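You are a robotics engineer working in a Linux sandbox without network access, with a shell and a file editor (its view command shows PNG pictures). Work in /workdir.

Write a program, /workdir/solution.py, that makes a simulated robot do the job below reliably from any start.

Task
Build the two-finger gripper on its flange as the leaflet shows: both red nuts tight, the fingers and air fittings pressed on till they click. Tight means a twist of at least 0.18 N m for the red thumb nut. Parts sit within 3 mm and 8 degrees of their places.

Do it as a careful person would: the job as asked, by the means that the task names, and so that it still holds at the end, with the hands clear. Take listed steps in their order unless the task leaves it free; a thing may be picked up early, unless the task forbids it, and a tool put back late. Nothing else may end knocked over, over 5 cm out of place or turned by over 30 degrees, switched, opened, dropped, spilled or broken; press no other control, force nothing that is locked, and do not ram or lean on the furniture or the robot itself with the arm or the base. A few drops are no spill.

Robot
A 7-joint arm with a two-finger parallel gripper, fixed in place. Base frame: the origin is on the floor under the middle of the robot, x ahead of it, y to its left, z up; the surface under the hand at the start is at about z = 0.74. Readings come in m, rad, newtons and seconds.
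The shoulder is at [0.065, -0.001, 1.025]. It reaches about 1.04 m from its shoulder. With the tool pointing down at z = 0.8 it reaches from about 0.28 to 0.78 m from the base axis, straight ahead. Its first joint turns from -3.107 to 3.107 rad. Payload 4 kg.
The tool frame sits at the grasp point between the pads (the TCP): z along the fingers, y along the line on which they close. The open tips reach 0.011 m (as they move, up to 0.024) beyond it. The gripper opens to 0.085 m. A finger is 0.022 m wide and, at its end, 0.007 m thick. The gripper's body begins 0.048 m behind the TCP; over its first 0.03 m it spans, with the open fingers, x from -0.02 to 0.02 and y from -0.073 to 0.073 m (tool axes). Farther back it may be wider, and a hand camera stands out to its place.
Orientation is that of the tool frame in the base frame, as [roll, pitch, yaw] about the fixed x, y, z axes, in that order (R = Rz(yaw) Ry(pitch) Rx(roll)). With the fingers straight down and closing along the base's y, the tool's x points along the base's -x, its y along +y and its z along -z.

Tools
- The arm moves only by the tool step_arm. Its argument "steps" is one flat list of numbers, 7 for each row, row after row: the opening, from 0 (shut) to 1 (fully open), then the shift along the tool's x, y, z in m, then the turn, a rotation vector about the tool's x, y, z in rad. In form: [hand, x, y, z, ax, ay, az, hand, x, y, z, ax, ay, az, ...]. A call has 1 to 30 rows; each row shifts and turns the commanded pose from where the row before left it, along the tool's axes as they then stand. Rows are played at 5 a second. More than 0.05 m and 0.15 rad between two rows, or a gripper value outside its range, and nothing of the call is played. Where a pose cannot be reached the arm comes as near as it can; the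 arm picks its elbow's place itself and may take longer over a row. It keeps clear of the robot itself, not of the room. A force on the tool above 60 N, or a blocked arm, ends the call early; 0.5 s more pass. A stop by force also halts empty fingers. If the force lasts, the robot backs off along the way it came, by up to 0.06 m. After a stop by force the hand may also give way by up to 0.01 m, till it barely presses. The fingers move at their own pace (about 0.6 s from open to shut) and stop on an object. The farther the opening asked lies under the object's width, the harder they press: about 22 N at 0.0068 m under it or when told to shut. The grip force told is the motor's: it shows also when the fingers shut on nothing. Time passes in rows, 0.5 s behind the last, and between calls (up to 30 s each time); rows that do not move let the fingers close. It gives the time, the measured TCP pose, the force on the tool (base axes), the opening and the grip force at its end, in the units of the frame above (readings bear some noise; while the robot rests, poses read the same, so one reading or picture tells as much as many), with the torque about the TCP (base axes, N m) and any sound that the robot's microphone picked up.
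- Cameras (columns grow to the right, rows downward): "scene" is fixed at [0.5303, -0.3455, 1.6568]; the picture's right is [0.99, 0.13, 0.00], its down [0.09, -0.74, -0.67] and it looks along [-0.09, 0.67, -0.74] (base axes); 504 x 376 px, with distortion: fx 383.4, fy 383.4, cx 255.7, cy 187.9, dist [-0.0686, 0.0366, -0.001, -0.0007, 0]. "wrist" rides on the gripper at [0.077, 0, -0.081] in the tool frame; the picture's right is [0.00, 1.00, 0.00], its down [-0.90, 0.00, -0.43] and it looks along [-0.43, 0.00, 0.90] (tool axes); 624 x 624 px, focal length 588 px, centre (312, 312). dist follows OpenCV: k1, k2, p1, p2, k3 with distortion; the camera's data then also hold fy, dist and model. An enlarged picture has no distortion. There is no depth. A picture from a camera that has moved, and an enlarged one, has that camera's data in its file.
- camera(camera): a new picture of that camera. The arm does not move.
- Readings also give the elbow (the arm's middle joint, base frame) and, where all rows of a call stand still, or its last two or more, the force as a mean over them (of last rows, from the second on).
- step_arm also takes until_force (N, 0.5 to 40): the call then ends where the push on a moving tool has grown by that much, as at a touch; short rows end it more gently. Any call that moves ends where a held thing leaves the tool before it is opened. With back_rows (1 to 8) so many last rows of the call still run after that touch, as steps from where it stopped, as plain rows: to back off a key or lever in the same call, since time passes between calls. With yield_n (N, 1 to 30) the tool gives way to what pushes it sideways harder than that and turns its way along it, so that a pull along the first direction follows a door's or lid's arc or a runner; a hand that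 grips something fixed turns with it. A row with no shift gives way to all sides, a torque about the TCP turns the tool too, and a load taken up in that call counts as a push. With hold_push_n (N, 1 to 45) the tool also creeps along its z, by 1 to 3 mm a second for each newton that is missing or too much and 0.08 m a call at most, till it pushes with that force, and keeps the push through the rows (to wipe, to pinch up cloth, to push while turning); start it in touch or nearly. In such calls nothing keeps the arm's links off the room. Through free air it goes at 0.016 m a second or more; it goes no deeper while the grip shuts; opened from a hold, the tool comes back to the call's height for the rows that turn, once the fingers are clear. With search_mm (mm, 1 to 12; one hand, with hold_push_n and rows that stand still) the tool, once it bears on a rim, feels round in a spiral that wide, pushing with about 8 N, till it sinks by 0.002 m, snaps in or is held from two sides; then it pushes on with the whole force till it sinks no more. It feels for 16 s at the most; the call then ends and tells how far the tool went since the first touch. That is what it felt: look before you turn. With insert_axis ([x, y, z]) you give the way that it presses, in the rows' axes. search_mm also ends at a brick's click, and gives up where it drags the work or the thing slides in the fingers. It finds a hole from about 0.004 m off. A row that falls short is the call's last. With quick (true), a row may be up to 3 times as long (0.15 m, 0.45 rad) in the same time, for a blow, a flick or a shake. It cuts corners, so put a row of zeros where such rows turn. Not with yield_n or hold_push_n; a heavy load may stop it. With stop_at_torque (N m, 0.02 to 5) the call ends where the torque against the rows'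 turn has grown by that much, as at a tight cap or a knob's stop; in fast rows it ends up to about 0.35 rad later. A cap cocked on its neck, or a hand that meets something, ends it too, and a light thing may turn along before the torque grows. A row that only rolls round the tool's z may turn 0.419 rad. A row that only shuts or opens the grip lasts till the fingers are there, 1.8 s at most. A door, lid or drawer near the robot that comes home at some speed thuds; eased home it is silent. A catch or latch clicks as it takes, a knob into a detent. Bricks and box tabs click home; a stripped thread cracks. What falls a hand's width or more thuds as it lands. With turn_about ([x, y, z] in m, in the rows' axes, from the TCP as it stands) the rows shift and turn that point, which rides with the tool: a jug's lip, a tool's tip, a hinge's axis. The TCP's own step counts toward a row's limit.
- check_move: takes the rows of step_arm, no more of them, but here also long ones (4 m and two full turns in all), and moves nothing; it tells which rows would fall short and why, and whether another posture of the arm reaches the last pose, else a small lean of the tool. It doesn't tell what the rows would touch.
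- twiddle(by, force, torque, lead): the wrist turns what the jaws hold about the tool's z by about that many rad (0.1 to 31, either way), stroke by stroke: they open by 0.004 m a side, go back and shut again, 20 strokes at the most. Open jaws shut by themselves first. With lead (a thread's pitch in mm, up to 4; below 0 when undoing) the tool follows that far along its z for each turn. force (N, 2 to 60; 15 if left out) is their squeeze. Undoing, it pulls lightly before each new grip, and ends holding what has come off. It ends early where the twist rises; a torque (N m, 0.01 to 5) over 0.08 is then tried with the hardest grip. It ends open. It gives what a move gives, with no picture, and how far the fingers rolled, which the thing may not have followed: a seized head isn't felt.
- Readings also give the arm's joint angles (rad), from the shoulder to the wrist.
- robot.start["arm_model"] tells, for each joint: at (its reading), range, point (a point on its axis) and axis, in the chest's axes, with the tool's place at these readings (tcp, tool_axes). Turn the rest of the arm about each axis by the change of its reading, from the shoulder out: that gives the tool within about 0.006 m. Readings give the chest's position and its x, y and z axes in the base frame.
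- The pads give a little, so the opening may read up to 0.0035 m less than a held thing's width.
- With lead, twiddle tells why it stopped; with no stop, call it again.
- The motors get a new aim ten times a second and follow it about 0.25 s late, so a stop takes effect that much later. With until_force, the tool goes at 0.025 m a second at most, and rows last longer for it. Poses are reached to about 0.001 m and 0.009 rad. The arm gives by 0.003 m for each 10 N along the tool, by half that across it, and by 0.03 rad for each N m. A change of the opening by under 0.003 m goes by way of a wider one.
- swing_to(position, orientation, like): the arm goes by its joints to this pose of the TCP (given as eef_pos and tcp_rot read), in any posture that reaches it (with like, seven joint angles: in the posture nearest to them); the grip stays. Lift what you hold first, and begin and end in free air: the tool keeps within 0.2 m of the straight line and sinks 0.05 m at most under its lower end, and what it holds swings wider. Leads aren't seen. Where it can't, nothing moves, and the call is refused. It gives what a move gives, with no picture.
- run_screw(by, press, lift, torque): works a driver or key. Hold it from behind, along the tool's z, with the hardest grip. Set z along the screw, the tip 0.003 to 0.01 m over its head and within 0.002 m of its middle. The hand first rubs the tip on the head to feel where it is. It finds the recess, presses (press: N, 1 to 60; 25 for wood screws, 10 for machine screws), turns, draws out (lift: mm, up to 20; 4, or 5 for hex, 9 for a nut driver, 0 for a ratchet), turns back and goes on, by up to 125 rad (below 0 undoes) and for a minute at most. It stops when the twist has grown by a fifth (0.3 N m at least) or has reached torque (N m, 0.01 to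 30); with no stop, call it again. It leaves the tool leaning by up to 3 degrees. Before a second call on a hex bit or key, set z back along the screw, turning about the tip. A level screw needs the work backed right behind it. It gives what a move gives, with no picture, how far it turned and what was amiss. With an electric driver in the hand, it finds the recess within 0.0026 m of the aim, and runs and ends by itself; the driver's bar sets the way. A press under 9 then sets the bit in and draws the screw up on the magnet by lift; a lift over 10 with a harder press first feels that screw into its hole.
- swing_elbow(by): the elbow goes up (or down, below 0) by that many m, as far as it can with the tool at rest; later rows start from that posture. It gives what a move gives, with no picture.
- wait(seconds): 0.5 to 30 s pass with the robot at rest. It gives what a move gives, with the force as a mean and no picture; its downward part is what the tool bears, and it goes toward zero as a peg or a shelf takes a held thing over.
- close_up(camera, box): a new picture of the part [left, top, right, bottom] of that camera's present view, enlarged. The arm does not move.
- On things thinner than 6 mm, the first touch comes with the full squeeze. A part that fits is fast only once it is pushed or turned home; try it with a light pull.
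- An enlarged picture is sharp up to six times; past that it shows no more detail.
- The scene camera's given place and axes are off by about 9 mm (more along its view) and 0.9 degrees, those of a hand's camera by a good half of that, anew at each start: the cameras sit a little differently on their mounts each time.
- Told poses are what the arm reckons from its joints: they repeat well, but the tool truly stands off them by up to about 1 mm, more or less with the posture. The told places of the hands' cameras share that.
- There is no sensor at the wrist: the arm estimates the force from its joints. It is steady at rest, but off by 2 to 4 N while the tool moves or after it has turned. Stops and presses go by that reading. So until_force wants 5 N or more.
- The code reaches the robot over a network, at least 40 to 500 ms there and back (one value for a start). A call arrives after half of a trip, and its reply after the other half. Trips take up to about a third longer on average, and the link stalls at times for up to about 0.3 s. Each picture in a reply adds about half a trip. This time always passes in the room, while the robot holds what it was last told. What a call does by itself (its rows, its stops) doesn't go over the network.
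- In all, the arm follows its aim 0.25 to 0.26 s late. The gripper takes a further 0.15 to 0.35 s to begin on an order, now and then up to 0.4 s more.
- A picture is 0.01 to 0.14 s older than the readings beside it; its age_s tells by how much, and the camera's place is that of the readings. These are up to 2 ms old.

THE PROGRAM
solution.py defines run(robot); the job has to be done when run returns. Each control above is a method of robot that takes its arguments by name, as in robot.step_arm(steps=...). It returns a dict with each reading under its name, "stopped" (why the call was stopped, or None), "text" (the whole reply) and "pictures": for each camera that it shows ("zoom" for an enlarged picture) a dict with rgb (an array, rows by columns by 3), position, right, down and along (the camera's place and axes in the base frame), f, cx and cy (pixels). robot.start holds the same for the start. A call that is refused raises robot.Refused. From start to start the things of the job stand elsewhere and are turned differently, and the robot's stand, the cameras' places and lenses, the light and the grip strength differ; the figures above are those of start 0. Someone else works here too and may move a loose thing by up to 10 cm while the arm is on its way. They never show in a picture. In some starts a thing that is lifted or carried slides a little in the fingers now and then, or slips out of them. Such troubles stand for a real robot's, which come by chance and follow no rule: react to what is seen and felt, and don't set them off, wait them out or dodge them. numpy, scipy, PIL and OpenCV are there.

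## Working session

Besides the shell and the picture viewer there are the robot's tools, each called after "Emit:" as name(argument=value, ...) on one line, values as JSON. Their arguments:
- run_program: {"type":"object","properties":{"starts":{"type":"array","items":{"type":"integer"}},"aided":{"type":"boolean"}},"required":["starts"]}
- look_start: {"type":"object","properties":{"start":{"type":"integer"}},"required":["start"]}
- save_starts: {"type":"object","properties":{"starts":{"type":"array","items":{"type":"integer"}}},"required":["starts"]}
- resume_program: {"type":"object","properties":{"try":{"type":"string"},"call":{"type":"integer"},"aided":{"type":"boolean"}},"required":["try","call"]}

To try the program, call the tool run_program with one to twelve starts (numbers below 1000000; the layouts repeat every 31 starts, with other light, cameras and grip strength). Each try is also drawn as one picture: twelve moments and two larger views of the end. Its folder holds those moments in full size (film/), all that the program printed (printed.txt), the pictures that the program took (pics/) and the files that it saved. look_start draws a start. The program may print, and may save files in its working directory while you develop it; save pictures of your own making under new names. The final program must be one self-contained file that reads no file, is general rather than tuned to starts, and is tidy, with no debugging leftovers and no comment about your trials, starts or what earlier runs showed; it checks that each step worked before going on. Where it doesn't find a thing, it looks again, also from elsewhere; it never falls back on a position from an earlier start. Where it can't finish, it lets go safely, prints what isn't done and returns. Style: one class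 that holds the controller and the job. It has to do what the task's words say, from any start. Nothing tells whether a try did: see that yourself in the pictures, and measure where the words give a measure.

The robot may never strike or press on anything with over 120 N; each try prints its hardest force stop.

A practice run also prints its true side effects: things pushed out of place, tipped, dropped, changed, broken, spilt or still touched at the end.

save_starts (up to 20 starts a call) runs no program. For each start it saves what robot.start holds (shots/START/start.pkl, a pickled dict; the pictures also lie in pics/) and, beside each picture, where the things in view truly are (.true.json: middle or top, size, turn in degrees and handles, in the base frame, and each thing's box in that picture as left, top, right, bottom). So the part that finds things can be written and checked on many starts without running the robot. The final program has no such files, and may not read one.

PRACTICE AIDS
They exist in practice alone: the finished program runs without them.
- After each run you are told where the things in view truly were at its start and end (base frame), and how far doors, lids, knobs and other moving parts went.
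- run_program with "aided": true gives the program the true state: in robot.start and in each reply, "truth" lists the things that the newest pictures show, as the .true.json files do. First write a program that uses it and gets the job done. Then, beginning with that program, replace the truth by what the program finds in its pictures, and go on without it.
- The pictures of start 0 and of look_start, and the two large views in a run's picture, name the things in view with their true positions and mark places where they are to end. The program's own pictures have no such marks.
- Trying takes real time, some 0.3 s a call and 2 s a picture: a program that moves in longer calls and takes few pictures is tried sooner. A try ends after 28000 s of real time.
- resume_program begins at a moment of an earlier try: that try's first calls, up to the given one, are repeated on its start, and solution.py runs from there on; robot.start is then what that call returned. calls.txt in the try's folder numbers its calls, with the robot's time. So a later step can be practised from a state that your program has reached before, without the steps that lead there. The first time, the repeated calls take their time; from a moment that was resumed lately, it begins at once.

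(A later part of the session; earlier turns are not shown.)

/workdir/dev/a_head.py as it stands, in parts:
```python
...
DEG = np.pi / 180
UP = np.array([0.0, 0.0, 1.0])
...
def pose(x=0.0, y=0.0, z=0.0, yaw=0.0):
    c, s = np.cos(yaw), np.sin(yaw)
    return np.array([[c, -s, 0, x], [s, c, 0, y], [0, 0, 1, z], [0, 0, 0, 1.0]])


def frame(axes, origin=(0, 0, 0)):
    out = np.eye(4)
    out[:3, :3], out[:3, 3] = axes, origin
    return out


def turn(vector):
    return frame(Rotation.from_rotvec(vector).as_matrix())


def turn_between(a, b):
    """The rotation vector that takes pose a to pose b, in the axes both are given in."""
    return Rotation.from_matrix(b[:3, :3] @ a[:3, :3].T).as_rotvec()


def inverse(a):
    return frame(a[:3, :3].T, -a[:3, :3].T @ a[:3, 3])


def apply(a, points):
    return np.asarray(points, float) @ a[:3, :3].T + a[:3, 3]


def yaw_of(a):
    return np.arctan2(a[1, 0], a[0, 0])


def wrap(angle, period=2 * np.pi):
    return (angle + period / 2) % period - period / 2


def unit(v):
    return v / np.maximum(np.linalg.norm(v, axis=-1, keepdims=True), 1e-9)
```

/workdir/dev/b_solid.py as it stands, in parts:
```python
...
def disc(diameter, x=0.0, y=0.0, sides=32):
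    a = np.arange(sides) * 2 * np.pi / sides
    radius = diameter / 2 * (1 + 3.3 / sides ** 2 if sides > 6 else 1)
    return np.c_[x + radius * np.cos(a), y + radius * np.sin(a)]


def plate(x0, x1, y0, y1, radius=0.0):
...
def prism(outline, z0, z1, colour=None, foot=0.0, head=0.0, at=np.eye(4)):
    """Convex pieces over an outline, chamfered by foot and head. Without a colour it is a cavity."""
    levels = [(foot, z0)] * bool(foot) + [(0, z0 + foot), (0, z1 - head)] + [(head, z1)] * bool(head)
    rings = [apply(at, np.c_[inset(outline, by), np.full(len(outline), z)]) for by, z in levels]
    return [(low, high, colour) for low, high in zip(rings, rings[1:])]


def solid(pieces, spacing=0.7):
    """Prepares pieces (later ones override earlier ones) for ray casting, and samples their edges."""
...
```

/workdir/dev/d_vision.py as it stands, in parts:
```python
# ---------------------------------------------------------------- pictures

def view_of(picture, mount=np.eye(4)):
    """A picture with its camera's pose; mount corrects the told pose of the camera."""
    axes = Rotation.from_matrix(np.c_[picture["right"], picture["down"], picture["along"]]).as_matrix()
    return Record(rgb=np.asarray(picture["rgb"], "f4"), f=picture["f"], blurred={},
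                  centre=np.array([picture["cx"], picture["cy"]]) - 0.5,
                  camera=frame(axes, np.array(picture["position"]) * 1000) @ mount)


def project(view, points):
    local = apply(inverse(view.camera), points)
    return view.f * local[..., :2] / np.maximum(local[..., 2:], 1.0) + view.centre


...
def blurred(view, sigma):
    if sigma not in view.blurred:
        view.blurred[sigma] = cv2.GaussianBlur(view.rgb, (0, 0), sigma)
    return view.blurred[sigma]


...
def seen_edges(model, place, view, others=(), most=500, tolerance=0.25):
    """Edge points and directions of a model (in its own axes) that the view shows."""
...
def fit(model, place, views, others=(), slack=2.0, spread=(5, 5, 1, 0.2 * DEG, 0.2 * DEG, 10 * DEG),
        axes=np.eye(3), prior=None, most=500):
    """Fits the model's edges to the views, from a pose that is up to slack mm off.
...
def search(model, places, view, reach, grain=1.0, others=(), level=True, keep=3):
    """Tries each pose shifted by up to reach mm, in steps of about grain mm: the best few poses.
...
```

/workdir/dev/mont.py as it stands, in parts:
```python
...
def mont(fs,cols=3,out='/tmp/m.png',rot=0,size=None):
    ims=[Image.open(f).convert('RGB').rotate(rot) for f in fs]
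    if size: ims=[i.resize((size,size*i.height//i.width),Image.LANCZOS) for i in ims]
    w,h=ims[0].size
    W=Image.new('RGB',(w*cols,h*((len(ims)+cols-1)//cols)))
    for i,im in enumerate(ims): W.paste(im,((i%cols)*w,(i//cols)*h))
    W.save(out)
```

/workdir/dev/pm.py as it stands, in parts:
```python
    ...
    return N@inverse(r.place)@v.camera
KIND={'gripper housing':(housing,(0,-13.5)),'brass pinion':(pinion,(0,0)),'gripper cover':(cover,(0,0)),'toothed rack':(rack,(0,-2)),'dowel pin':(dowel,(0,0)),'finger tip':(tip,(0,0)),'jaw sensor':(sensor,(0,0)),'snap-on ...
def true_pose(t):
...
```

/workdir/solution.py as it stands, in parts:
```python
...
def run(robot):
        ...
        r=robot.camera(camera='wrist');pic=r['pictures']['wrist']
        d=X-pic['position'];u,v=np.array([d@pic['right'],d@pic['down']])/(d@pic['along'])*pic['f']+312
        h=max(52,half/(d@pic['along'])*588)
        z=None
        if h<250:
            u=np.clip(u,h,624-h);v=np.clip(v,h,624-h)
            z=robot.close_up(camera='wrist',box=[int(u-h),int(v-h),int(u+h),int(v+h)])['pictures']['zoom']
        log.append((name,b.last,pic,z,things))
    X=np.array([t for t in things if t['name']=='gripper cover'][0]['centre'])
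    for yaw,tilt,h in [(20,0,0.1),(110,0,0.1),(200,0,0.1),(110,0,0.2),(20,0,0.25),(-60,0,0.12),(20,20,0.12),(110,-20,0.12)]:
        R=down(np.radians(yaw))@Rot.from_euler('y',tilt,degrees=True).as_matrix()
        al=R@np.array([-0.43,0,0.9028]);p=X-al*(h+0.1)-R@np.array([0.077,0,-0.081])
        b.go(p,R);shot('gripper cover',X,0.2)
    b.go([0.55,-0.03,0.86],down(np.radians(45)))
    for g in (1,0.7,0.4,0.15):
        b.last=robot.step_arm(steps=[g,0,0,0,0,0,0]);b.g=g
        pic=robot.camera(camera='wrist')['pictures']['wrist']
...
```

View /tmp/m2.png

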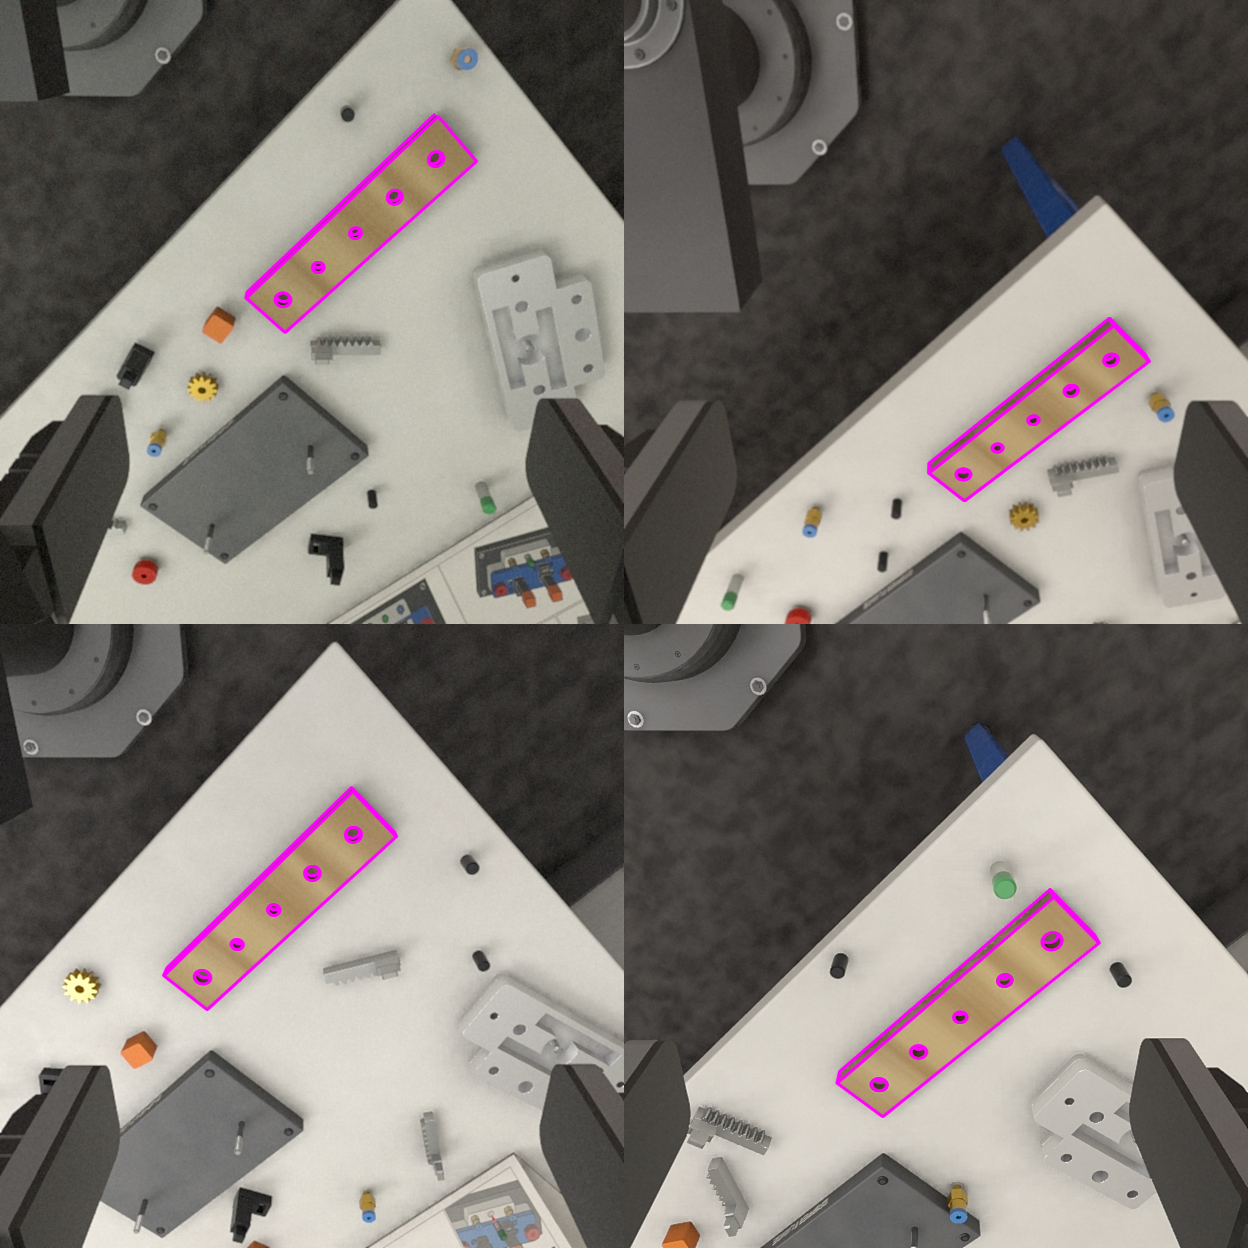

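```bash
cd /workdir/dev; cat > c_models.py <<'E'


# ------------------------------------------------------ the things and the hand

HALF_TURN = pose(yaw=np.pi)
DOWN = frame(np.diag([-1.0, 1.0, -1.0]))


def twice(pieces):
    """The pieces and their copies half a turn round."""
    return pieces + [(apply(HALF_TURN, low), apply(HALF_TURN, high), colour) for low, high, colour in pieces]


def shapes():
    """The pieces of each thing. It stands on z = 0, but the flange has its top face there."""
    flange = prism(plate(-99.8, 99.8, -66, 46), -16, 0, "slate")
    flange += twice(prism(disc(6, 68), 0, 18.5, "black") + prism(disc(6, 68), 18.5, 34.5, "steel", head=1))
    for x, y in (-90, -56), (90, -56), (-90, 36), (90, 36):
        flange += prism(disc(8.8, x, y), 0, 1, "black")
    block = prism(plate(-100, 100, -22, 22), 0, 13.3, "wood")
    for x, bore in zip(range(-80, 81, 40), (12.7, 8.6, 8.6, 10.7, 10.7)):
        block += prism(disc(bore, x), 3, 13.3)
    housing = (prism(plate(-80, 80, -29, 29, 6), 0, 17.6, "pale") + prism(plate(-48, 48, -56, -20, 5), 0, 17.6, "pale")
               + twice(prism(disc(10.45, 42), 5.6, 17.6) + prism(disc(6.65, 68), 0, 17.6)
                       + prism(plate(-34.5, 46.5, 9.85, 23.45), 5.9, 17.6))
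               + prism(disc(8.55, 34, -43), 6, 17.6) + prism(disc(8.55, -34, -43), 6, 17.6)
               + prism(disc(12.7, 0, -43), 5.6, 17.6) + prism(disc(29.3), 5.9, 17.6)
               + prism(disc(7), 3, 16.9, "pale", head=1.3))
    tooth = np.array([(9, -1.38), (11.17, -1.56), (13.55, -0.53), (13.55, 0.53), (11.17, 1.56), (9, 1.38)])
    pinion = prism(disc(18.9), 0, 11.24, "brass")
    for k in range(12):
        pinion += prism(tooth, 0, 11.24, "brass", at=pose(yaw=k * 30 * DEG))
    tooth = np.array([(-0.71, -8.2), (0.71, -8.2), (2.5, -4.22), (-2.5, -4.22)])
    rack = (prism(plate(-30, 30, -4.22, 4.22), 0, 11.2, "steel")
            + prism(plate(11, 29, -4, 4), 11.2, 20.5, "steel", head=0.8)
            + prism(plate(14, 26, -3, 3), 20.5, 29.5, "steel", head=1.2))
    for k in range(8):
        rack += prism(tooth, 0, 11.2, "steel", at=pose(0.29 + (k - 3.5) * 2 * np.pi))
    return {
        "flange": flange,
        "block": block,
        "housing": housing,
        "pinion": pinion + prism(disc(7.9), 0, 11.24),
        "rack": rack,
        "dowel": prism(disc(10), 0, 19.55, "black", foot=1.2, head=1.2),
        "cover": prism(plate(-80, 80, -29, 29, 6), 0, 7.5, "blue") + twice(
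            prism(disc(10.67, 42), 0, 7.5) + prism(disc(6.75, 68), 0, 7.5) + prism(plate(6, 46, 14.1, 23.5), 0, 7.5)),
        "nut": prism(disc(14), 0, 5, "red") + prism(disc(25.9), 5, 14.8, "red") + prism(disc(6.7), 0, 14.8),
        "finger": prism(plate(-9.94, 9.94, -8.2, 26.8, 2), 0, 10, "black") + prism(plate(-6.4, 6.4, 15.4, 22.2), 0, 10)
        + prism(plate(-7.92, 7.92, -7.92, 7.92, 0.8), 10, 37.3, "black")
        + prism(plate(-5, 5, -5, 5), 37.3, 49, "black", head=1.2),
        "tip": prism(plate(-10, 10, -10, 10, 2), 0, 17.9, "orange") + prism(plate(-5.4, 5.4, -5.4, 5.4), 0, 12),
        "fitting": prism(disc(7.9), 0, 7.9, "brass", foot=0.8) + prism(disc(16.06, sides=6), 7.9, 17, "brass")
        + prism(disc(12.5), 17, 25.2, "brass") + prism(disc(13.1), 25.2, 28.9, "blue") + prism(disc(4.4), 25.2, 28.9),
        "sensor": prism(disc(11.9), 0, 22.8, "steel", foot=1.2) + prism(disc(13.1), 22.8, 34.5, "green", head=1.5),
    }


def tip_reach(gap):
    """How far the fingertips stand out beyond the TCP at an opening."""
    return np.sqrt(57.5 ** 2 - (gap / 2 - 5.5) ** 2) - 33


def pads(gap):
    tip, upright = tip_reach(gap), turn([np.pi / 2, 0, 0])
    outline = np.vstack([plate(-11, 11, tip - 30, tip, 5)[:12], [(-11, tip - 37.5), (11, tip - 37.5)]])
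    return twice(prism(outline, gap / 2, gap / 2 + 1.55, "black", at=upright)
                 + prism(outline, gap / 2 + 1.55, gap / 2 + 6.6, "slate", at=upright))


def links(gap):
    tip = tip_reach(gap)
    return twice(prism(plate(-7, 7, gap / 2 + 6.5, gap / 2 + 14), tip - 38, tip - 6, "black")
                 + prism(plate(-19.5, 19.5, gap / 2 + 1, gap / 2 + 35), tip - 80, tip - 40, "black"))


def clearance(hand, gap, points):
    """The least distance of points from the hand with its camera; below zero where they meet."""
    tip, side = tip_reach(gap), gap / 2
    boxes = np.array([(-11, side, tip - 38, 11, side + 6.6, tip), (-7, side, tip - 10, 7, side + 10.3, tip - 5.7),
                      (-7, side, tip - 40, 7, side + 14, tip - 10), (-20, side, tip - 80, 20, side + 35, tip - 40),
                      (-20, -1, -78, 20, 70, -48), (-46, -1, -350, 46, 65, -78), (40, -1, -140, 105, 32, -62)])
    local = apply(inverse(hand), points)
    local[:, 1] = np.abs(local[:, 1])
    outside = np.maximum(boxes[:, None, :3] - local, local - boxes[:, None, 3:])
    return np.min(np.linalg.norm(np.maximum(outside, 0), axis=2) + np.minimum(outside.max(2), 0), initial=99.0)
E
cat > e_job.py <<'E'


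# ---------------------------------------------------------------- the job

TABLE = 740.0

# How a part is held: the point between the fingertips, the width there, the room to leave on
# each side, and the steps in which the hand may be turned on it. period is the part's symmetry.
PARTS = {
    "housing": Record(point=(0, -39.7, 9.0), width=32.55, room=2.5, every=180, period=360),
    "pinion": Record(point=(0, 0, 6.2), width=27.1, room=5, every=30, period=30),
    "rack": Record(point=(20, 0, 13.0), width=8.0, room=6, every=180, period=360),
    "dowel": Record(point=(0, 0, 10.5), width=10.0, room=5, every=15, period=15),
    "cover": Record(point=(0, 0, 1.2), width=58.0, room=5, every=180, period=180),
    "nut": Record(point=(0, 0, 6.0), width=25.9, room=5, every=15, period=15),
    "finger": Record(point=(0, 0, 22.0), width=15.84, room=5, every=90, period=360),
    "tip": Record(point=(0, 0, 6.0), width=20.0, room=5, every=90, period=90),
    "fitting": Record(point=(0, 0, 10.5), width=13.9, room=5, every=60, period=60),
    "sensor": Record(point=(0, 0, 23.5), width=13.1, room=5, every=15, period=15),
}

# The leaflet: each part, its seat on the flange, and how far above the seat it first meets the others.
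LEAFLET = [
    ("housing", pose(), 34.5),
    ("pinion", pose(0, 0, 5.9), 11.7),
    ("rack", pose(6, 18.8, 5.9), 11.7),
    ("rack", pose(-6, -18.8, 5.9, np.pi), 11.7),
    ("dowel", pose(42, 0, 5.6), 12.0),
    ("dowel", pose(-42, 0, 5.6), 12.0),
    ("cover", pose(0, 0, 17.6), 17.8),
    ("nut", pose(68, 0, 25.1), 9.4),
    ("nut", pose(-68, 0, 25.1), 9.4),
    ("finger", pose(26, 0, 26.4), 9.0),
    ("finger", pose(-26, 0, 26.4, np.pi), 9.0),
    ("tip", pose(26, 0, 63.7), 11.7),
    ("tip", pose(-26, 0, 63.7), 11.7),
    ("fitting", pose(34, -43, 9.7, np.pi / 2), 7.9),
    ("fitting", pose(-34, -43, 9.7, np.pi / 2), 7.9),
    ("sensor", pose(0, -43, 5.6), 12.0),
]


def raised(place, by):
    return pose(z=by) @ place


def attitude(hand):
    """The hand's lean from straight down (a rotation vector) and its roll from 'camera outward'."""
    axis = np.cross(-UP, hand[:3, 2])
    lean = unit(axis) * np.arctan2(np.linalg.norm(axis), -hand[2, 2])
    return lean, wrap(yaw_of(turn(-lean) @ hand @ DOWN) + np.pi - np.arctan2(hand[1, 3], hand[0, 3]))


def hand_at(position, lean=(0, 0, 0), roll=0.0):
    return pose(*position) @ turn(lean) @ pose(yaw=roll - np.pi + np.arctan2(position[1], position[0])) @ DOWN


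class Builder:
    """Controls the arm and does the job."""

    def __init__(self, robot):
        self.robot = robot
        self.models = {name: solid(pieces) for name, pieces in shapes().items()}
        self.read(robot.start)
        self.aim, self.gap = self.hand, 85.0
        self.mount = np.eye(4)
        self.camera = inverse(self.hand) @ view_of(robot.start["pictures"]["wrist"]).camera
        self.base = None
        self.built, self.loose, self.held = [], [], None

    # ----- moving

    def read(self, reply):
        self.reply = reply
        self.hand = frame(Rotation.from_euler("xyz", reply["tcp_rot"]).as_matrix(), np.array(reply["eef_pos"]) * 1000)
        self.width = reply["finger_gap"] * 1000

    def play(self, poses, **options):
        """Takes the hand through the poses, a row for each. False if the arm was stopped."""
        for first in range(0, len(poses), 30):
            rows = []
            for goal in poses[first:first + 30]:
                step = inverse(self.aim) @ goal
                rows += [self.gap / 85, *step[:3, 3] / 1000, *turn_between(np.eye(4), step)]
                self.aim = goal
            self.read(self.robot.step_arm(steps=[float(v) for v in rows], **options))
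            if self.reply["stopped"] or "hold_push_n" in options:
                self.aim = self.hand
                return not self.reply["stopped"]
        return True

    def move(self, *goals, stride=40.0, **options):
        """Moves in straight lines through the goals, rolling the way that the wrist allows."""
        poses, start = [], self.aim
        for goal in goals:
            (lean0, roll0), (lean1, roll1) = attitude(start), attitude(goal)
            if np.linalg.norm(turn_between(start, goal)) < 0.5:
                roll1 = roll0 + wrap(roll1 - roll0)
            count = max(1, int(np.ceil(np.linalg.norm(goal[:3, 3] - start[:3, 3]) / stride - 1e-6)))
            while True:
                leg = [hand_at(start[:3, 3] + t * (goal[:3, 3] - start[:3, 3]), lean0 + t * (lean1 - lean0),
                               roll0 + t * (roll1 - roll0)) for t in np.linspace(0, 1, count + 1)]
                if all(np.linalg.norm(turn_between(a, b)) < 0.14 for a, b in zip(leg, leg[1:])):
                    break
                count += 1
            poses += leg[1:]
            start = goal
        return self.play(poses, **options)

    def grip(self, gap):
        self.gap = float(np.clip(gap, 0, 85))
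        self.play([self.aim])

    def travel(self, goal):
        height = max(TABLE + 130, goal[2, 3])
        up = raised(self.aim, max(0, height - self.aim[2, 3]))
        return self.move(up, raised(goal, height - goal[2, 3]), goal)

    # ----- looking

    def look(self):
        return view_of(self.robot.camera(camera="wrist")["pictures"]["wrist"], self.mount)

    def zoom(self, view, points):
        """An enlarged picture of the part of the view that holds the points."""
        pixels = np.clip(project(view, points), 0, 623)
        half = np.clip(np.ptp(pixels, axis=0).max() / 2 + 12, 52, 312)
        u, v = np.clip((pixels.min(0) + pixels.max(0)) / 2, half, 624 - half)
        box = [int(u - half), int(v - half), int(u - half) + int(2 * half), int(v - half) + int(2 * half)]
        return view_of(self.robot.close_up(camera="wrist", box=box)["pictures"]["zoom"], self.mount)

    def hand_in(self, view):
        return view.camera @ inverse(self.camera)

    def fingers(self, view):
        gap = self.held.width if self.held else self.width
        return [(solid(pads(gap) + links(gap), spacing=30), self.hand_in(view))]

    def calibrate(self, view):
        """Finds how the camera truly sits on the hand, from where it sees the pads."""
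        model, spread = solid(pads(self.width)), (5, 5, 5, DEG, DEG, DEG)
        tries = search(model, [pose(*depth * view.camera[:3, 2]) @ self.hand for depth in range(-30, 31, 3)],
                       view, 15, 0.7, level=False)
        best = max((fit(model, place, [view], spread=spread) for place in tries), key=lambda r: r.score)
        corners = apply(best.place, model.hull)
        views = [view] + [self.zoom(view, corners[side * model.hull[:, 1] > 0]) for side in (1, -1)]
        best = fit(model, best.place, views, spread=spread)
        self.camera = inverse(best.place) @ view.camera
        self.mount = inverse(view.camera) @ self.hand @ self.camera
        return best.score

    def survey(self):
        views = []
        for azimuth, tilt in [(-5, 25), (20, 25), (45, 25), (70, 25), (95, 25), (52, 50), (29, 50), (6, 50)]:
            a = azimuth * DEG
            radius = 465 if tilt < 30 else 600
            self.move(hand_at((radius * np.cos(a), radius * np.sin(a), TABLE + 300), tilt * DEG * np.array([np.sin(a), -np.cos(a), 0])))
            if azimuth == 20:
                self.calibrate(self.look())
            views.append(self.robot.camera(camera="wrist")["pictures"]["wrist"])
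        return [view_of(p, self.mount) for p in views]

    def assembly(self):
        return [(self.models["flange"], self.base)] + [(self.models[p.name], self.base @ p.seat) for p in self.built]

    def anchor(self):
        """One model of the big parts of the assembly, which tell best where it is."""
        names = tuple(p.name for p in self.built if p.name in ("housing", "cover"))
        if names not in self.models:
            pieces = shapes()
            self.models[names] = solid(pieces["flange"] + [(low + [0, 0, z], high + [0, 0, z], colour)
                                                           for name, z in zip(names, (0, 17.6)) for low, high, colour in pieces[name]])
        return self.models[names]

    def refit_base(self, view, others):
        small = [(self.models[p.name], self.base @ p.seat) for p in self.built if p.name not in ("housing", "cover")]
        result = fit(self.anchor(), self.base, [view], others + small, slack=1.5,
                     spread=(0.7, 0.7, 0.3, 0.1 * DEG, 0.1 * DEG, 0.3 * DEG), most=900)
        self.note("base", result, self.anchor(), [view], self.base)
        if result.score > 0.5:
            self.base = result.place

    def note(self, *a):
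        pass

    # ----- handling

    def points(self, skip=None):
        things = self.assembly() + [(self.models[p.name], p.place) for p in self.loose if p is not skip]
        return np.vstack([apply(place, np.vstack([m.sharp.points[::4], m.round.points[::12]])) for m, place in things])

    def plan(self, part, seat):
        """The best way to hold the part (the hand in the part's axes) and the matching seat."""
        kind = PARTS[part.name]
        near = self.points(part)
        near = near[np.linalg.norm(near - part.place[:3, 3], axis=1) < 200]
        built = np.vstack([apply(place, np.vstack([m.sharp.points[::4], m.round.points[::12]])) for m, place in self.assembly()])
        options = []
        at_seat = {}
        for yaw in range(0, 360, kind.every):
            hold = pose(*kind.point, yaw * DEG) @ pose(z=tip_reach(kind.width)) @ DOWN
            at_seat[yaw] = (min(clearance(self.base @ seat @ hold, kind.width + 5, built), 4)
                            - max(0, abs(attitude(self.base @ seat @ hold)[1]) / DEG - 150) * 0.3, hold)
        for yaw, (_, hold) in at_seat.items():
            hand = part.place @ hold
            roll = abs(attitude(hand)[1]) / DEG
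            free = min(clearance(hand, kind.width + 2 * kind.room, near), 8) - max(0, roll - 150) * 0.3 - roll / 200
            for spin in range(0, 360, kind.period):
                options.append((free + at_seat[(yaw + spin) % 360][0], hold, seat @ pose(yaw=spin * DEG)))
        best = max(options, key=lambda o: o[0])
        print("plan", part.name, round(best[0], 1), "rolls", round(attitude(part.place @ best[1])[1] / DEG), round(attitude(self.base @ best[2] @ best[1])[1] / DEG))
        return best[1], best[2]

    def pick(self, part, seat):
        kind, model = PARTS[part.name], self.models[part.name]
        hold, _ = self.plan(part, seat)
        self.gap = 85.0
        self.travel(raised(part.place @ hold, 60))
        view = self.look()
        views = [view] + ([self.zoom(view, apply(part.place, model.hull))] if model.radius < 50 else [])
        others = self.fingers(view)
        result = fit(model, part.place, views, others, slack=3, spread=(3, 3, 0.3, 0.1 * DEG, 0.1 * DEG, 5 * DEG if kind.period > 15 else 0.01))
        self.note("loose " + part.name, result, model, views, part.place)
        part.place = pose(*result.place[:3, 3], yaw_of(result.place))
        hold, seat = self.plan(part, seat)
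        goal = part.place @ hold
        self.gap = kind.width + 2 * kind.room
        self.move(raised(goal, 60), raised(goal, 25))
        self.move(goal, stride=4, until_force=10)
        in_hand = inverse(self.hand) @ part.place
        self.grip(0)
        print("gripped", part.name, round(self.width, 2), "of", kind.width, self.reply["finger_force"])
        ideal = inverse(hold)
        ideal[[0, 2], 3] += (apply(in_hand, kind.point) - apply(ideal, kind.point))[[0, 2]]
        self.held = Record(name=part.name, place=ideal, width=kind.width)
        self.loose.remove(part)
        self.move(raised(self.aim, 20), stride=10)
        return seat

    def measure(self):
        """Looks how the held part sits in the hand and where the assembly is."""
        model, view = self.models[self.held.name], self.look()
        hand, fingers = self.hand_in(view), self.fingers(view)
        place = hand @ self.held.place
        views = [view] + ([self.zoom(view, apply(place, model.hull))] if model.radius < 50 else [])
        spin = 1 * DEG if PARTS[self.held.name].period > 15 else 0.001
        result = fit(model, place, views, fingers, slack=2, spread=(1.5, 0.3, 0.5, 0.5 * DEG, 2 * DEG, spin), axes=hand[:3, :3])
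        self.note("held " + self.held.name, result, model, views, place, hand[:3, :3])
        self.held.place = inverse(hand) @ result.place
        self.refit_base(view, fingers + [(model, result.place)])

    def hand_for(self, seat, above=0.0):
        return self.base @ raised(seat, above) @ inverse(self.held.place)

    def height_over(self, seat):
        return (inverse(self.base @ seat) @ self.hand @ self.held.place)[2, 3]

    def insert(self, seat, entry):
        self.travel(self.hand_for(seat, entry + 12))
        for attempt in range(4):
            self.measure()
            self.move(self.hand_for(seat, entry + 2), stride=5)
            self.move(self.hand_for(seat, -1.5), stride=1, until_force=8)
            print("insert", self.held.name, "height", round(self.height_over(seat), 2), "off",
                  np.round((inverse(self.base @ seat) @ self.hand @ self.held.place)[:2, 3], 2), self.reply["stopped"], self.reply["ft_force"])
            if self.height_over(seat) < 3:
                return True
            if self.held.name in ("nut",):
                return True
            self.move(self.hand_for(seat, entry + 5), stride=5)
        return False

    def release(self, seat):
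        self.built.append(Record(name=self.held.name, seat=seat))
        self.grip(self.held.width + 5)
        self.held = None
        self.move(raised(self.aim, 20), raised(self.aim, 60), stride=10)

    def verify(self):
        self.grip(85)
        view, part = self.look(), self.built[-1]
        model, fingers = self.models[part.name], self.fingers(view)
        self.refit_base(view, fingers)
        place = self.base @ part.seat
        views = [view] + ([self.zoom(view, apply(place, model.hull))] if model.radius < 50 else [])
        spin = 3 * DEG if PARTS[part.name].period > 15 else 0.001
        result = fit(model, place, views, fingers + self.assembly()[:-1], slack=2, spread=(0.5, 0.5, 2, DEG, DEG, spin), axes=self.base[:3, :3])
        self.note("seated " + part.name, result, model, views, place, self.base[:3, :3])
E
cat > z_dev.py <<'E'


import pickle, time
TRUE = {'gripper housing':('housing',(0,-13.5),0),'brass pinion':('pinion',(0,0),0),'gripper cover':('cover',(0,0),0),'toothed rack':('rack',(0,-2),0),'dowel pin':('dowel',(0,0),0),'finger tip':('tip',(0,0),0),'jaw sensor':('sensor',(0,0),0),'snap-on finger':('finger',(0,9.5),0),'red thumb nut':('nut',(0,0),0),'air fitting':('fitting',(0,0),30)}
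def true_part(t):
    n,c,a=TRUE[t['name']]
    return Record(name=n,place=pose(t['centre'][0]*1000,t['centre'][1]*1000,740,t['yaw']*DEG)@pose(-c[0],-c[1],0,a*DEG))
class Tap:
    def __init__(s,robot):
        s.r=robot;s.start=robot.start;s.Refused=robot.Refused;s.log=[('start',{},robot.start)];s.n=0
    def __getattr__(s,name):
        def call(**kw):
            rep=getattr(s.r,name)(**kw);s.n+=1
            s.log.append((name,kw,{k:({c:{a:b for a,b in p.items() if a!='rgb'} for c,p in v.items()} if k=='pictures' else v) for k,v in rep.items()}))
            return rep
        return call
def draw(view,items,gamma=0.7):
    im=(255*(view.rgb/255)**gamma).astype('u1').copy()
    for i,(m,T) in enumerate(items):
        p,_=seen_edges(m,T,view,[],most=600)
        for u in project(view,apply(T,p)):
            if 0<=u[0]<im.shape[1]-1 and 0<=u[1]<im.shape[0]-1: cv2.circle(im,(int(u[0]*16),int(u[1]*16)),12,(255,0,255),-1,cv2.LINE_AA,4)
    return im
class Dev(Builder):
    def note(s,label,result,model,views,prior,axes=np.eye(3)):
        d=(apply(result.place,model.middle)-apply(prior,model.middle))@axes
        print(f'#{s.robot.n} {label}: score {result.score:.2f} n {result.count} d',np.round(d,2),np.round(turn_between(prior,result.place)@axes/DEG,2),'doubt',np.round(result.doubt[:3],2))
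        cv2.imwrite(f'o{s.robot.n:03d}_{label.replace(" ","_")}.jpg',draw(views[-1],[(model,result.place)])[...,::-1])
    def play(s,poses,**o):
        ok=super().play(poses,**o);g=poses[-1]
        snd=[l for l in s.reply['text'].split('\n') if 'sound' in l.lower() or 'click' in l.lower() or 'thud' in l.lower()]
        print(f'    #{s.robot.n} play {len(poses)} {o} err',np.round(s.hand[:3,3]-g[:3,3],1),np.round(turn_between(g,s.hand)/DEG,1),'F',s.reply['ft_force'],'gap',round(s.width,1),'j',np.round(np.array(s.reply['joint angles'])[[2,5,6]]/DEG).astype(int),'roll',round(attitude(s.hand)[1]/DEG),s.reply['stopped'] or '',*snd)
        return ok
    def look(s):
        v=super().look();h=s.hand_in(v);print('    cam-hand',np.round(h[:3,3]-s.hand[:3,3],2),np.round(turn_between(s.hand,h)/DEG,2));return v
E
cat > z_exp1.py <<'E'
def run(robot):
    robot=Tap(robot);b=Dev(robot)
    try:
        views=b.survey()
        b.loose=[true_part(t) for t in robot.start['truth']]
        print(len(b.loose))
        v=views[2];m=b.models['flange'];oth=b.fingers(v)
        dark=(blurred(v,2).max(2)<0.55*np.percentile(v.rgb[100:400].max(2),80)).astype('u1')
        P=[pose(385,345,756,a*DEG) for a in range(-57,-33,2)]
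        for reach in (90,15):
            P=search(m,P,v,reach,2,oth)
            P=[P[0]@pose(yaw=a*DEG) for a in range(-4,5)]
        r=fit(m,P[4],views[1:4],oth,slack=4,spread=(5,5,1,.1*DEG,.1*DEG,3*DEG));b.note('flange',r,m,[v],P[4]);b.base=r.place
        print('base',b.base[:3,3],yaw_of(b.base)/DEG)
        for name,seat,entry in LEAFLET[:7]:
            part=min([p for p in b.loose if p.name==name],key=lambda p:np.hypot(*p.place[:2,3]))
            if name=='housing':
                hold,s2=b.plan(part,seat);b.travel(raised(b.base@s2@hold,75));v=b.look();b.refit_base(v,b.fingers(v))
            seat=b.pick(part,seat)
            ok=b.insert(seat,entry)
            if not ok: break
            b.release(seat);b.verify()
    finally:
        pickle.dump(robot.log,open('log.pkl','wb'))
E
cat > build.sh <<'E'
#!/bin/bash
# build.sh [dev tails...]
cd /workdir/dev; cat a_head.py b_solid.py c_models.py d_vision.py e_job.py "$@" > ../solution.py; python -m py_compile ../solution.py
E
chmod +x build.sh; ./build.sh z_dev.py z_exp1.py; cd ..; python - <<'E'
import time,solution as S
t=time.time();m={n:S.solid(p) for n,p in S.shapes().items()};print(time.time()-t,{n:len(x.sharp.points) for n,x in m.items()})
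t=time.time();S.solid(S.pads(20)+S.links(20),30);print(time.time()-t)
h=S.hand_at((400,300,900),(0.1,-0.2,0),1.0);print(S.attitude(h));print(S.hand_at((400,0,900)))
E
```

```text
0.3693573474884033 {'flange': 2772, 'block': 2116, 'housing': 3507, 'pinion': 1424, 'rack': 1750, 'dowel': 384, 'cover': 2280, 'nut': 448, 'finger': 996, 'tip': 424, 'fitting': 766, 'sensor': 512}
0.004725217819213867
(array([ 0.1, -0.2,  0. ]), np.float64(1.0))
[[ 1.0000000e+00  1.2246468e-16  0.0000000e+00  4.0000000e+02]
 [ 1.2246468e-16 -1.0000000e+00  0.0000000e+00  0.0000000e+00]
 [ 0.0000000e+00  0.0000000e+00 -1.0000000e+00  9.0000000e+02]
 [ 0.0000000e+00  0.0000000e+00  0.0000000e+00  1.0000000e+00]]
```

Emit:
run_program(starts=[1], aided=true)

```text
start 1: the program ran to its end; ended at 113 s after 64 calls; force stops 0; side effects: gr pinion is still touched; picture: runs/010_start1/film.png
truly, at the start (base frame, m): gripper housing middle [0.165, 0.577, 0.749], turned -64.0 degrees; brass pinion middle [0.648, 0.087, 0.746], turned -7.0 degrees; gripper cover middle [0.612, 0.291, 0.744], turned -59.0 degrees; toothed rack middle [0.321, 0.231, 0.755], turned -58.0 degrees; dowel pin middle [0.253, 0.473, 0.75], turned -91.0 degrees; finger tip middle [0.593, 0.099, 0.749], turned 35.0 degrees; toothed rack middle [0.336, 0.56, 0.755], turned 169.0 degrees; dowel pin middle [0.03, 0.435, 0.75], turned -21.0 degrees; finger tip middle [0.451, 0.064, 0.749], turned 164.0 degrees; jaw sensor middle [0.296, 0.495, 0.757], turned 140.0 degrees; snap-on finger middle [0.366, 0.129, 0.764], turned 144.0 degrees; red thumb nut middle [0.439, 0.182, 0.747], turned 74.0 degrees; air fitting middle [0.227, 0.308, 0.754], turned -102.0 degrees; snap-on finger middle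 [0.496, 0.13, 0.764], turned 69.0 degrees; red thumb nut middle [0.512, 0.427, 0.747], turned -96.0 degrees; air fitting middle [0.095, 0.404, 0.754], turned 153.0 degrees
truly, at the end (base frame, m): gripper housing middle [0.356, 0.356, 0.765], turned -45.0 degrees; brass pinion middle [0.365, 0.368, 0.784], turned -44.0 degrees; gripper cover middle [0.612, 0.291, 0.744], turned -59.0 degrees; toothed rack middle [0.321, 0.231, 0.755], turned -58.0 degrees; dowel pin middle [0.253, 0.473, 0.75], turned -91.0 degrees; finger tip middle [0.593, 0.099, 0.749], turned 35.0 degrees; toothed rack middle [0.336, 0.56, 0.755], turned 169.0 degrees; dowel pin middle [0.03, 0.435, 0.75], turned -21.0 degrees; finger tip middle [0.451, 0.064, 0.749], turned 164.0 degrees; jaw sensor middle [0.296, 0.495, 0.757], turned 140.0 degrees; snap-on finger middle [0.366, 0.129, 0.764], turned 144.0 degrees; red thumb nut middle [0.439, 0.182, 0.747], turned 74.0 degrees; air fitting middle [0.227, 0.308, 0.754], turned -102.0 degrees; snap-on finger middle [0.496, 0.13, 0.764], turned 69.0 degrees; air fitting middle [0.095, 0.404, 0.754], turned 153.0 degrees; parts block middle [0.115, 0.447, 0.747], turned -45.0 degrees
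} err [ 0.3  0.2 12.3] [-0.   0.5  0. ] F [-1.2, -0.6, 0.0] gap 27.2 j [ -12   44 -109] roll -90 stopped in row 9: the force on the tool changed by as much as was asked; the commanded pose now lies on the row's line, as far along as the tool got
insert pinion height 10.81 off [-0.09  0.23] stopped in row 9: the force on the tool changed by as much as was asked; the commanded pose now lies on the row's line, as far along as the tool got [-1.2, -0.6, 0.0]
    #54 play 2 {} err [-0.7  0.7  0.6] [-0.  -0.1  0. ] F [-0.7, -2.4, -3.4] gap 27.2 j [ -12   44 -109] roll -90 
    cam-hand [ 0.17  0.98 -0.54] [-0.07  0.12  0.13]
#56 held pinion: score 0.80 n 1037 d [-0.25  0.01 -0.07] [ 0.01 -3.73  0.02] doubt [0.06 0.01 0.08]
#56 base: score 0.80 n 646 d [ 0.12  0.07 -0.08] [-0.01 -0.    0.04] doubt [0.04 0.04 0.09]
    #57 play 1 {} err [-0.4  0.2  0.1] [-0.4 -0.1 -0. ] F [0.5, -1.4, -0.7] gap 27.2 j [  -8   45 -113] roll -90 
    #58 play 16 {'until_force': 8} err [-0.   0.2 12.6] [-0.3 -0.1 -0. ] F [0.4, -1.9, 2.4] gap 27.2 j [  -8   45 -113] roll -90 stopped in row 7: the force on the tool changed by as much as was asked; the commanded pose now lies on the row's line, as far along as the tool got
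insert pinion height 11.13 off [-0.03  0.06] stopped in row 7: the force on the tool changed by as much as was asked; the commanded pose now lies on the row's line, as far along as the tool got [0.4, -1.9, 2.4]
    #59 play 2 {} err [-0.6  0.3  0.2] [ 0.3 -0.1 -0. ] F [-1.4, -2.7, -0.9] gap 27.2 j [  -9   45 -113] roll -90 
    cam-hand [ 0.11  0.64 -0.48] [-0.14  0.04  0.14]
#61 held pinion: score 0.80 n 1061 d [-0.05  0.   -0.16] [ 0.08 -4.05 -0.06] doubt [0.07 0.01 0.09]
#61 base: score 0.81 n 675 d [-0.01 -0.24 -0.11] [-0.   -0.02  0.02] doubt [0.04 0.04 0.09]
    #62 play 1 {} err [-0.1 -0.  -0.6] [ 0.1 -0.1 -0.1] F [-0.5, 0.7, 0.1] gap 27.2 j [  -6   46 -117] roll -90 
    #63 play 16 {'until_force': 8} err [-0.1 -0.3 12.4] [ 0.2 -0.  -0.1] F [-2.2, -1.4, 2.3] gap 27.2 j [  -6   46 -117] roll -90 stopped in row 9: the force on the tool changed by as much as was asked; the commanded pose now lies on the row's line, as far along as the tool got
insert pinion height 10.85 off [ 0.08 -0.26] stopped in row 9: the force on the tool changed by as much as was asked; the commanded pose now lies on the row's line, as far along as the tool got [-2.2, -1.4, 2.3]
    #64 play 2 {} err [ 0.1  0.9 -0.1] [ 0.3 -0.1 -0. ] F [-3.4, -1.3, -1.9] gap 27.2 j [  -6   47 -117] roll -90
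```

```bash
cd /workdir; cut -c1-230 runs/010_start1/printed.txt | head -70; cat dev/mont.py; ls runs/010_start1/*.jpg
```

```text
    #1 play 24 {} err [ 0.8 -0.1  0.2] [ 0.  -0.1  0. ] F [8.1, 0.0, -0.7] gap 85.1 j [-20  42   3] roll 0 
    #3 play 6 {} err [ 0.2  0.6 -0.1] [ 0.1 -0.2  0.3] F [7.9, -1.5, -0.2] gap 85.1 j [-34  41  -4] roll 0 
    cam-hand [ 1.57 -0.45  0.77] [ 0.19  0.17 -0.13]
    #8 play 6 {} err [-0.2  0.4  0.5] [-0.2 -0.2 -0. ] F [10.0, 0.2, -2.3] gap 85.1 j [-49  42 -15] roll 0 
    #10 play 6 {} err [-0.3 -0.3  0.8] [ 0.1 -0.  -0.1] F [6.9, -1.1, -1.7] gap 85.1 j [-61  45 -28] roll 0 
    #12 play 6 {} err [-1.5 -0.7  1. ] [-0.2 -0.2  0. ] F [6.3, 0.5, -2.3] gap 85.1 j [-65  49 -36] roll 0 
    #14 play 11 {} err [-0.5  0.1 -0.3] [ 0.1  0.1 -0. ] F [5.4, -0.5, -0.9] gap 85.1 j [-18  11 -89] roll 0 
    #16 play 6 {} err [0.  0.1 0.3] [0.  0.1 0.2] F [5.8, 1.3, 0.3] gap 85.1 j [ -5   5 -84] roll 0 
    #18 play 6 {} err [ 0.1  0.2 -0.7] [0.2 0.2 0.1] F [8.3, -1.1, -1.6] gap 85.1 j [ -3   1 -68] roll 0 
16
#19 flange: score 0.96 n 2035 d [-0.62  0.65 -0.88] [-0.01  0.02 -0.06] doubt [0.06 0.06 0.19]
base [364.92122838 365.09339063 755.11920323] -45.064686767447746
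plan housing 11.8 rolls 40 90
    #20 play 20 {} err [-0.   0.8  0.4] [ 0.3 -0.   0.2] F [4.9, -0.1, 1.4] gap 85.1 j [-61  60  43] roll 90 
    cam-hand [ 0.4  -1.95 -0.07] [0.14 0.02 0.1 ]
#21 base: score 0.95 n 1074 d [ 0.49 -0.78 -1.02] [-0.03  0.1   0.3 ] doubt [0.07 0.06 0.12]
plan housing 11.8 rolls 40 90
    #22 play 10 {} err [-1.1  0.3  1.3] [ 0.1  0.1 -0. ] F [4.8, 0.3, 2.0] gap 85.1 j [-49  67   6] roll 40 
    cam-hand [ 0.27 -1.8  -0.62] [0.05 0.   0.23]
#23 loose housing: score 0.90 n 650 d [-0.59 -2.11 -0.67] [-0.01  0.01 -0.14] doubt [0.06 0.05 0.12]
plan housing 11.8 rolls 40 90
    #24 play 2 {} err [-0.5  0.4  0.9] [0.2 0.1 0.1] F [5.1, -0.5, 0.1] gap 38.0 j [-47  63   4] roll 40 
    #25 play 7 {'until_force': 10} err [-0.8  0.   0.4] [0.1 0.1 0.1] F [-0.5, -0.1, 1.6] gap 38.0 j [-45  60   3] roll 40 
    #26 play 1 {} err [-0.6  0.2  0.9] [0.2 0.  0.1] F [2.2, 0.8, 2.4] gap 32.4 j [-45  60   3] roll 40 
gripped housing 32.4 of 32.55 28.2
    #27 play 2 {} err [-0.9 -0.1 -0.4] [-0.   0.3  0.2] F [-0.9, -0.2, -3.2] gap 32.4 j [-47  63   4] roll 40 
    #28 play 11 {} err [-0.4  0.7 -0. ] [ 0.   0.2 -0. ] F [-1.7, 2.3, -4.3] gap 32.4 j [-58  57  41] roll 90 
    cam-hand [ 0.75 -1.39 -0.41] [ 0.12 -0.02  0.17]
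#29 held housing: score 0.96 n 435 d [1.03 0.04 0.56] [ 0.2  -0.3   0.06] doubt [0.04 0.03 0.07]
#29 base: score 1.00 n 120 d [ 0.04  0.47 -0.  ] [ 0.03 -0.01  0.1 ] doubt [0.05 0.06 0.18]
    #30 play 2 {} err [-0.   1.1 -0.4] [0.2 0.1 0.2] F [-2.8, -0.1, -4.7] gap 32.4 j [-57  55  41] roll 91 
    #32 play 38 {'until_force': 8} err [-0.7  0.9  3.1] [-0.   0.   0.1] F [-0.8, -1.1, 2.5] gap 32.4 j [-54  51  38] roll 91 
insert housing height 1.6 off [-1.21  0.14] None [-0.8, -1.1, 2.5]
    #33 play 1 {} err [-0.7  0.8  3.2] [ 0.1 -0.   0.2] F [-0.1, -0.5, -2.2] gap 37.3 j [-54  51  38] roll 91 
    #34 play 6 {} err [-0.9  0.7  0.5] [ 0.1 -0.   0.1] F [0.9, 0.7, -2.9] gap 37.3 j [-59  58  43] roll 91 
    #35 play 1 {} err [-1.1  0.8  0. ] [-0.   0.   0.2] F [0.8, 1.2, -3.5] gap 85.1 j [-59  58  43] roll 91 
    cam-hand [ 0.47 -1.53 -0.29] [ 0.17 -0.02  0.07]
#36 base: score 0.90 n 1027 d [ 0.05 -0.53  0.77] [ 0.01 -0.04  0.13] doubt [0.07 0.05 0.13]
#36 seated housing: score 0.91 n 577 d [-0.28 -0.15  0.71] [0.06 0.08 0.17] doubt [0.06 0.05 0.13]
plan pinion 8.5 rolls -15 -89
    #37 play 22 {} err [-0.7  1.2 -0.9] [0.1 0.1 0. ] F [6.6, -1.0, -6.0] gap 85.1 j [-23  62 -29] roll -15 
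    cam-hand [-0.15  0.88  0.27] [-0.07 -0.05  0.14]
#39 loose pinion: score 0.81 n 1082 d [-1.7   0.92 -0.43] [ 0.02 -0.03  0.44] doubt [0.07 0.01 0.15]
plan pinion 8.5 rolls -14 -89
    #40 play 2 {} err [-0.1  1.7 -0.8] [ 0.2 -0.2  0. ] F [4.5, -0.8, -3.8] gap 37.6 j [-24  58 -30] roll -14 
    #41 play 7 {'until_force': 10} err [-0.4  2.  -0.9] [ 0.2 -0.1  0. ] F [3.1, 1.1, 1.2] gap 37.6 j [-23  55 -31] roll -14 
    #42 play 1 {} err [-0.3  2.1 -0.2] [ 0.2 -0.2  0. ] F [2.9, 0.4, 1.9] gap 27.2 j [-23  55 -31] roll -14 
gripped pinion 27.2 of 27.1 28.9
    #43 play 2 {} err [-0.5  1.8 -0.3] [ 0.2 -0.2  0. ] F [2.7, 0.5, 0.6] gap 27.2 j [-23  57 -30] roll -14 
    #44 play 15 {} err [-0.7  1.5  0.4] [0.3 0.1 0.3] F [-0.1, 1.0, -0.4] gap 27.2 j [ -15   43 -106] roll -89 
    cam-hand [ 0.31  0.93 -0.13] [-0.09  0.07  0.15]
#46 held pinion: score 0.81 n 988 d [0.24 0.09 1.01] [0.23 0.16 0.14] doubt [0.06 0.01 0.08]
#46 base: score 0.78 n 675 d [-0.93  2.21  0.49] [ 0.   -0.    0.13] doubt [0.05 0.04 0.09]
    #47 play 2 {} err [-0.6  1.5  0.3] [ 0.3 -0.2  0. ] F [1.2, -2.0, 1.4] gap 27.2 j [ -14   43 -106] roll -90 
    #48 play 16 {'until_force': 8} err [-0.4  1.  12.7] [ 0.3 -0.2  0. ] F [-0.3, -0.6, 1.8] gap 27.2 j [ -14   42 -106] roll -90 stopped in row 7: the force on the tool changed by as much as was asked; the commanded pose now lies
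insert pinion height 11.21 off [-1.02  0.61] stopped in row 7: the force on the tool changed by as much as was asked; the commanded pose now lies on the row's line, as far along as the tool got [-0.3, -0.6, 1.8]
    #49 play 2 {} err [ 0.1  0.3 -0.5] [-0.2  0.3  0.1] F [-1.0, 2.6, -2.4] gap 27.2 j [ -14   44 -106] roll -89 
    cam-hand [ 0.01  0.77 -0.16] [-0.12  0.07  0.08]
#51 held pinion: score 0.80 n 1012 d [-0.27  0.09  0.13] [-0.05 -3.22  0.05] doubt [0.06 0.01 0.08]
#51 base: score 0.84 n 605 d [ 0.03 -0.25  0.01] [ 0.05 -0.06 -0.04] doubt [0.04 0.04 0.09]
    #52 play 1 {} err [ 0.2  0.5 -0.9] [-0.1  0.4  0. ] F [0.2, 2.3, -1.6] gap 27.2 j [ -12   44 -109] roll -90 
    #53 play 16 {'until_force': 8} err [ 0.3  0.2 12.3] [-0.   0.5  0. ] F [-1.2, -0.6, 0.0] gap 27.2 j [ -12   44 -109] roll -90 stopped in row 9: the force on the tool changed by as much as was asked; the commanded pose now lies
insert pinion height 10.81 off [-0.09  0.23] stopped in row 9: the force on the tool changed by as much as was asked; the commanded pose now lies on the row's line, as far along as the tool got [-1.2, -0.6, 0.0]
    #54 play 2 {} err [-0.7  0.7  0.6] [-0.  -0.1  0. ] F [-0.7, -2.4, -3.4] gap 27.2 j [ -12   44 -109] roll -90 
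    cam-hand [ 0.17  0.98 -0.54] [-0.07  0.12  0.13]
#56 held pinion: score 0.80 n 1037 d [-0.25  0.01 -0.07] [ 0.01 -3.73  0.02] doubt [0.06 0.01 0.08]
#56 base: score 0.80 n 646 d [ 0.12  0.07 -0.08] [-0.01 -0.    0.04] doubt [0.04 0.04 0.09]
    #57 play 1 {} err [-0.4  0.2  0.1] [-0.4 -0.1 -0. ] F [0.5, -1.4, -0.7] gap 27.2 j [  -8   45 -113] roll -90 
    #58 play 16 {'until_force': 8} err [-0.   0.2 12.6] [-0.3 -0.1 -0. ] F [0.4, -1.9, 2.4] gap 27.2 j [  -8   45 -113] roll -90 stopped in row 7: the force on the tool changed by as much as was asked; the commanded pose now lies 
insert pinion height 11.13 off [-0.03  0.06] stopped in row 7: the force on the tool changed by as much as was asked; the commanded pose now lies on the row's line, as far along as the tool got [0.4, -1.9, 2.4]
import sys,glob
from PIL import Image
def mont(fs,cols=3,out='/tmp/m.png',rot=0,size=None):
    ims=[Image.open(f).convert('RGB').rotate(rot) for f in fs]
    if size: ims=[i.resize((size,size*i.height//i.width),Image.LANCZOS) for i in ims]
    w,h=ims[0].size
    W=Image.new('RGB',(w*cols,h*((len(ims)+cols-1)//cols)))
    for i,im in enumerate(ims): W.paste(im,((i%cols)*w,(i//cols)*h))
    W.save(out)
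runs/010_start1/o019_flange.jpg
runs/010_start1/o021_base.jpg
runs/010_start1/o023_loose_housing.jpg
runs/010_start1/o029_base.jpg
runs/010_start1/o029_held_housing.jpg
runs/010_start1/o036_base.jpg
runs/010_start1/o036_seated_housing.jpg
runs/010_start1/o039_loose_pinion.jpg
runs/010_start1/o046_base.jpg
runs/010_start1/o046_held_pinion.jpg
runs/010_start1/o051_base.jpg
runs/010_start1/o051_held_pinion.jpg
runs/010_start1/o056_base.jpg
runs/010_start1/o056_held_pinion.jpg
runs/010_start1/o061_base.jpg
runs/010_start1/o061_held_pinion.jpg
```

```bash
cd /workdir; cat > m.py <<'E'
import sys;sys.path.insert(0,'/workdir/dev')
from mont import mont
mont(sys.argv[2:],int(sys.argv[1]),size=624)
E
mv m.py dev/m.py; R=runs/010_start1; python dev/m.py 3 $R/o029_base.jpg $R/o036_base.jpg $R/o046_base.jpg $R/o046_held_pinion.jpg $R/o061_base.jpg $R/o061_held_pinion.jpg
```

```text
(no output)
```

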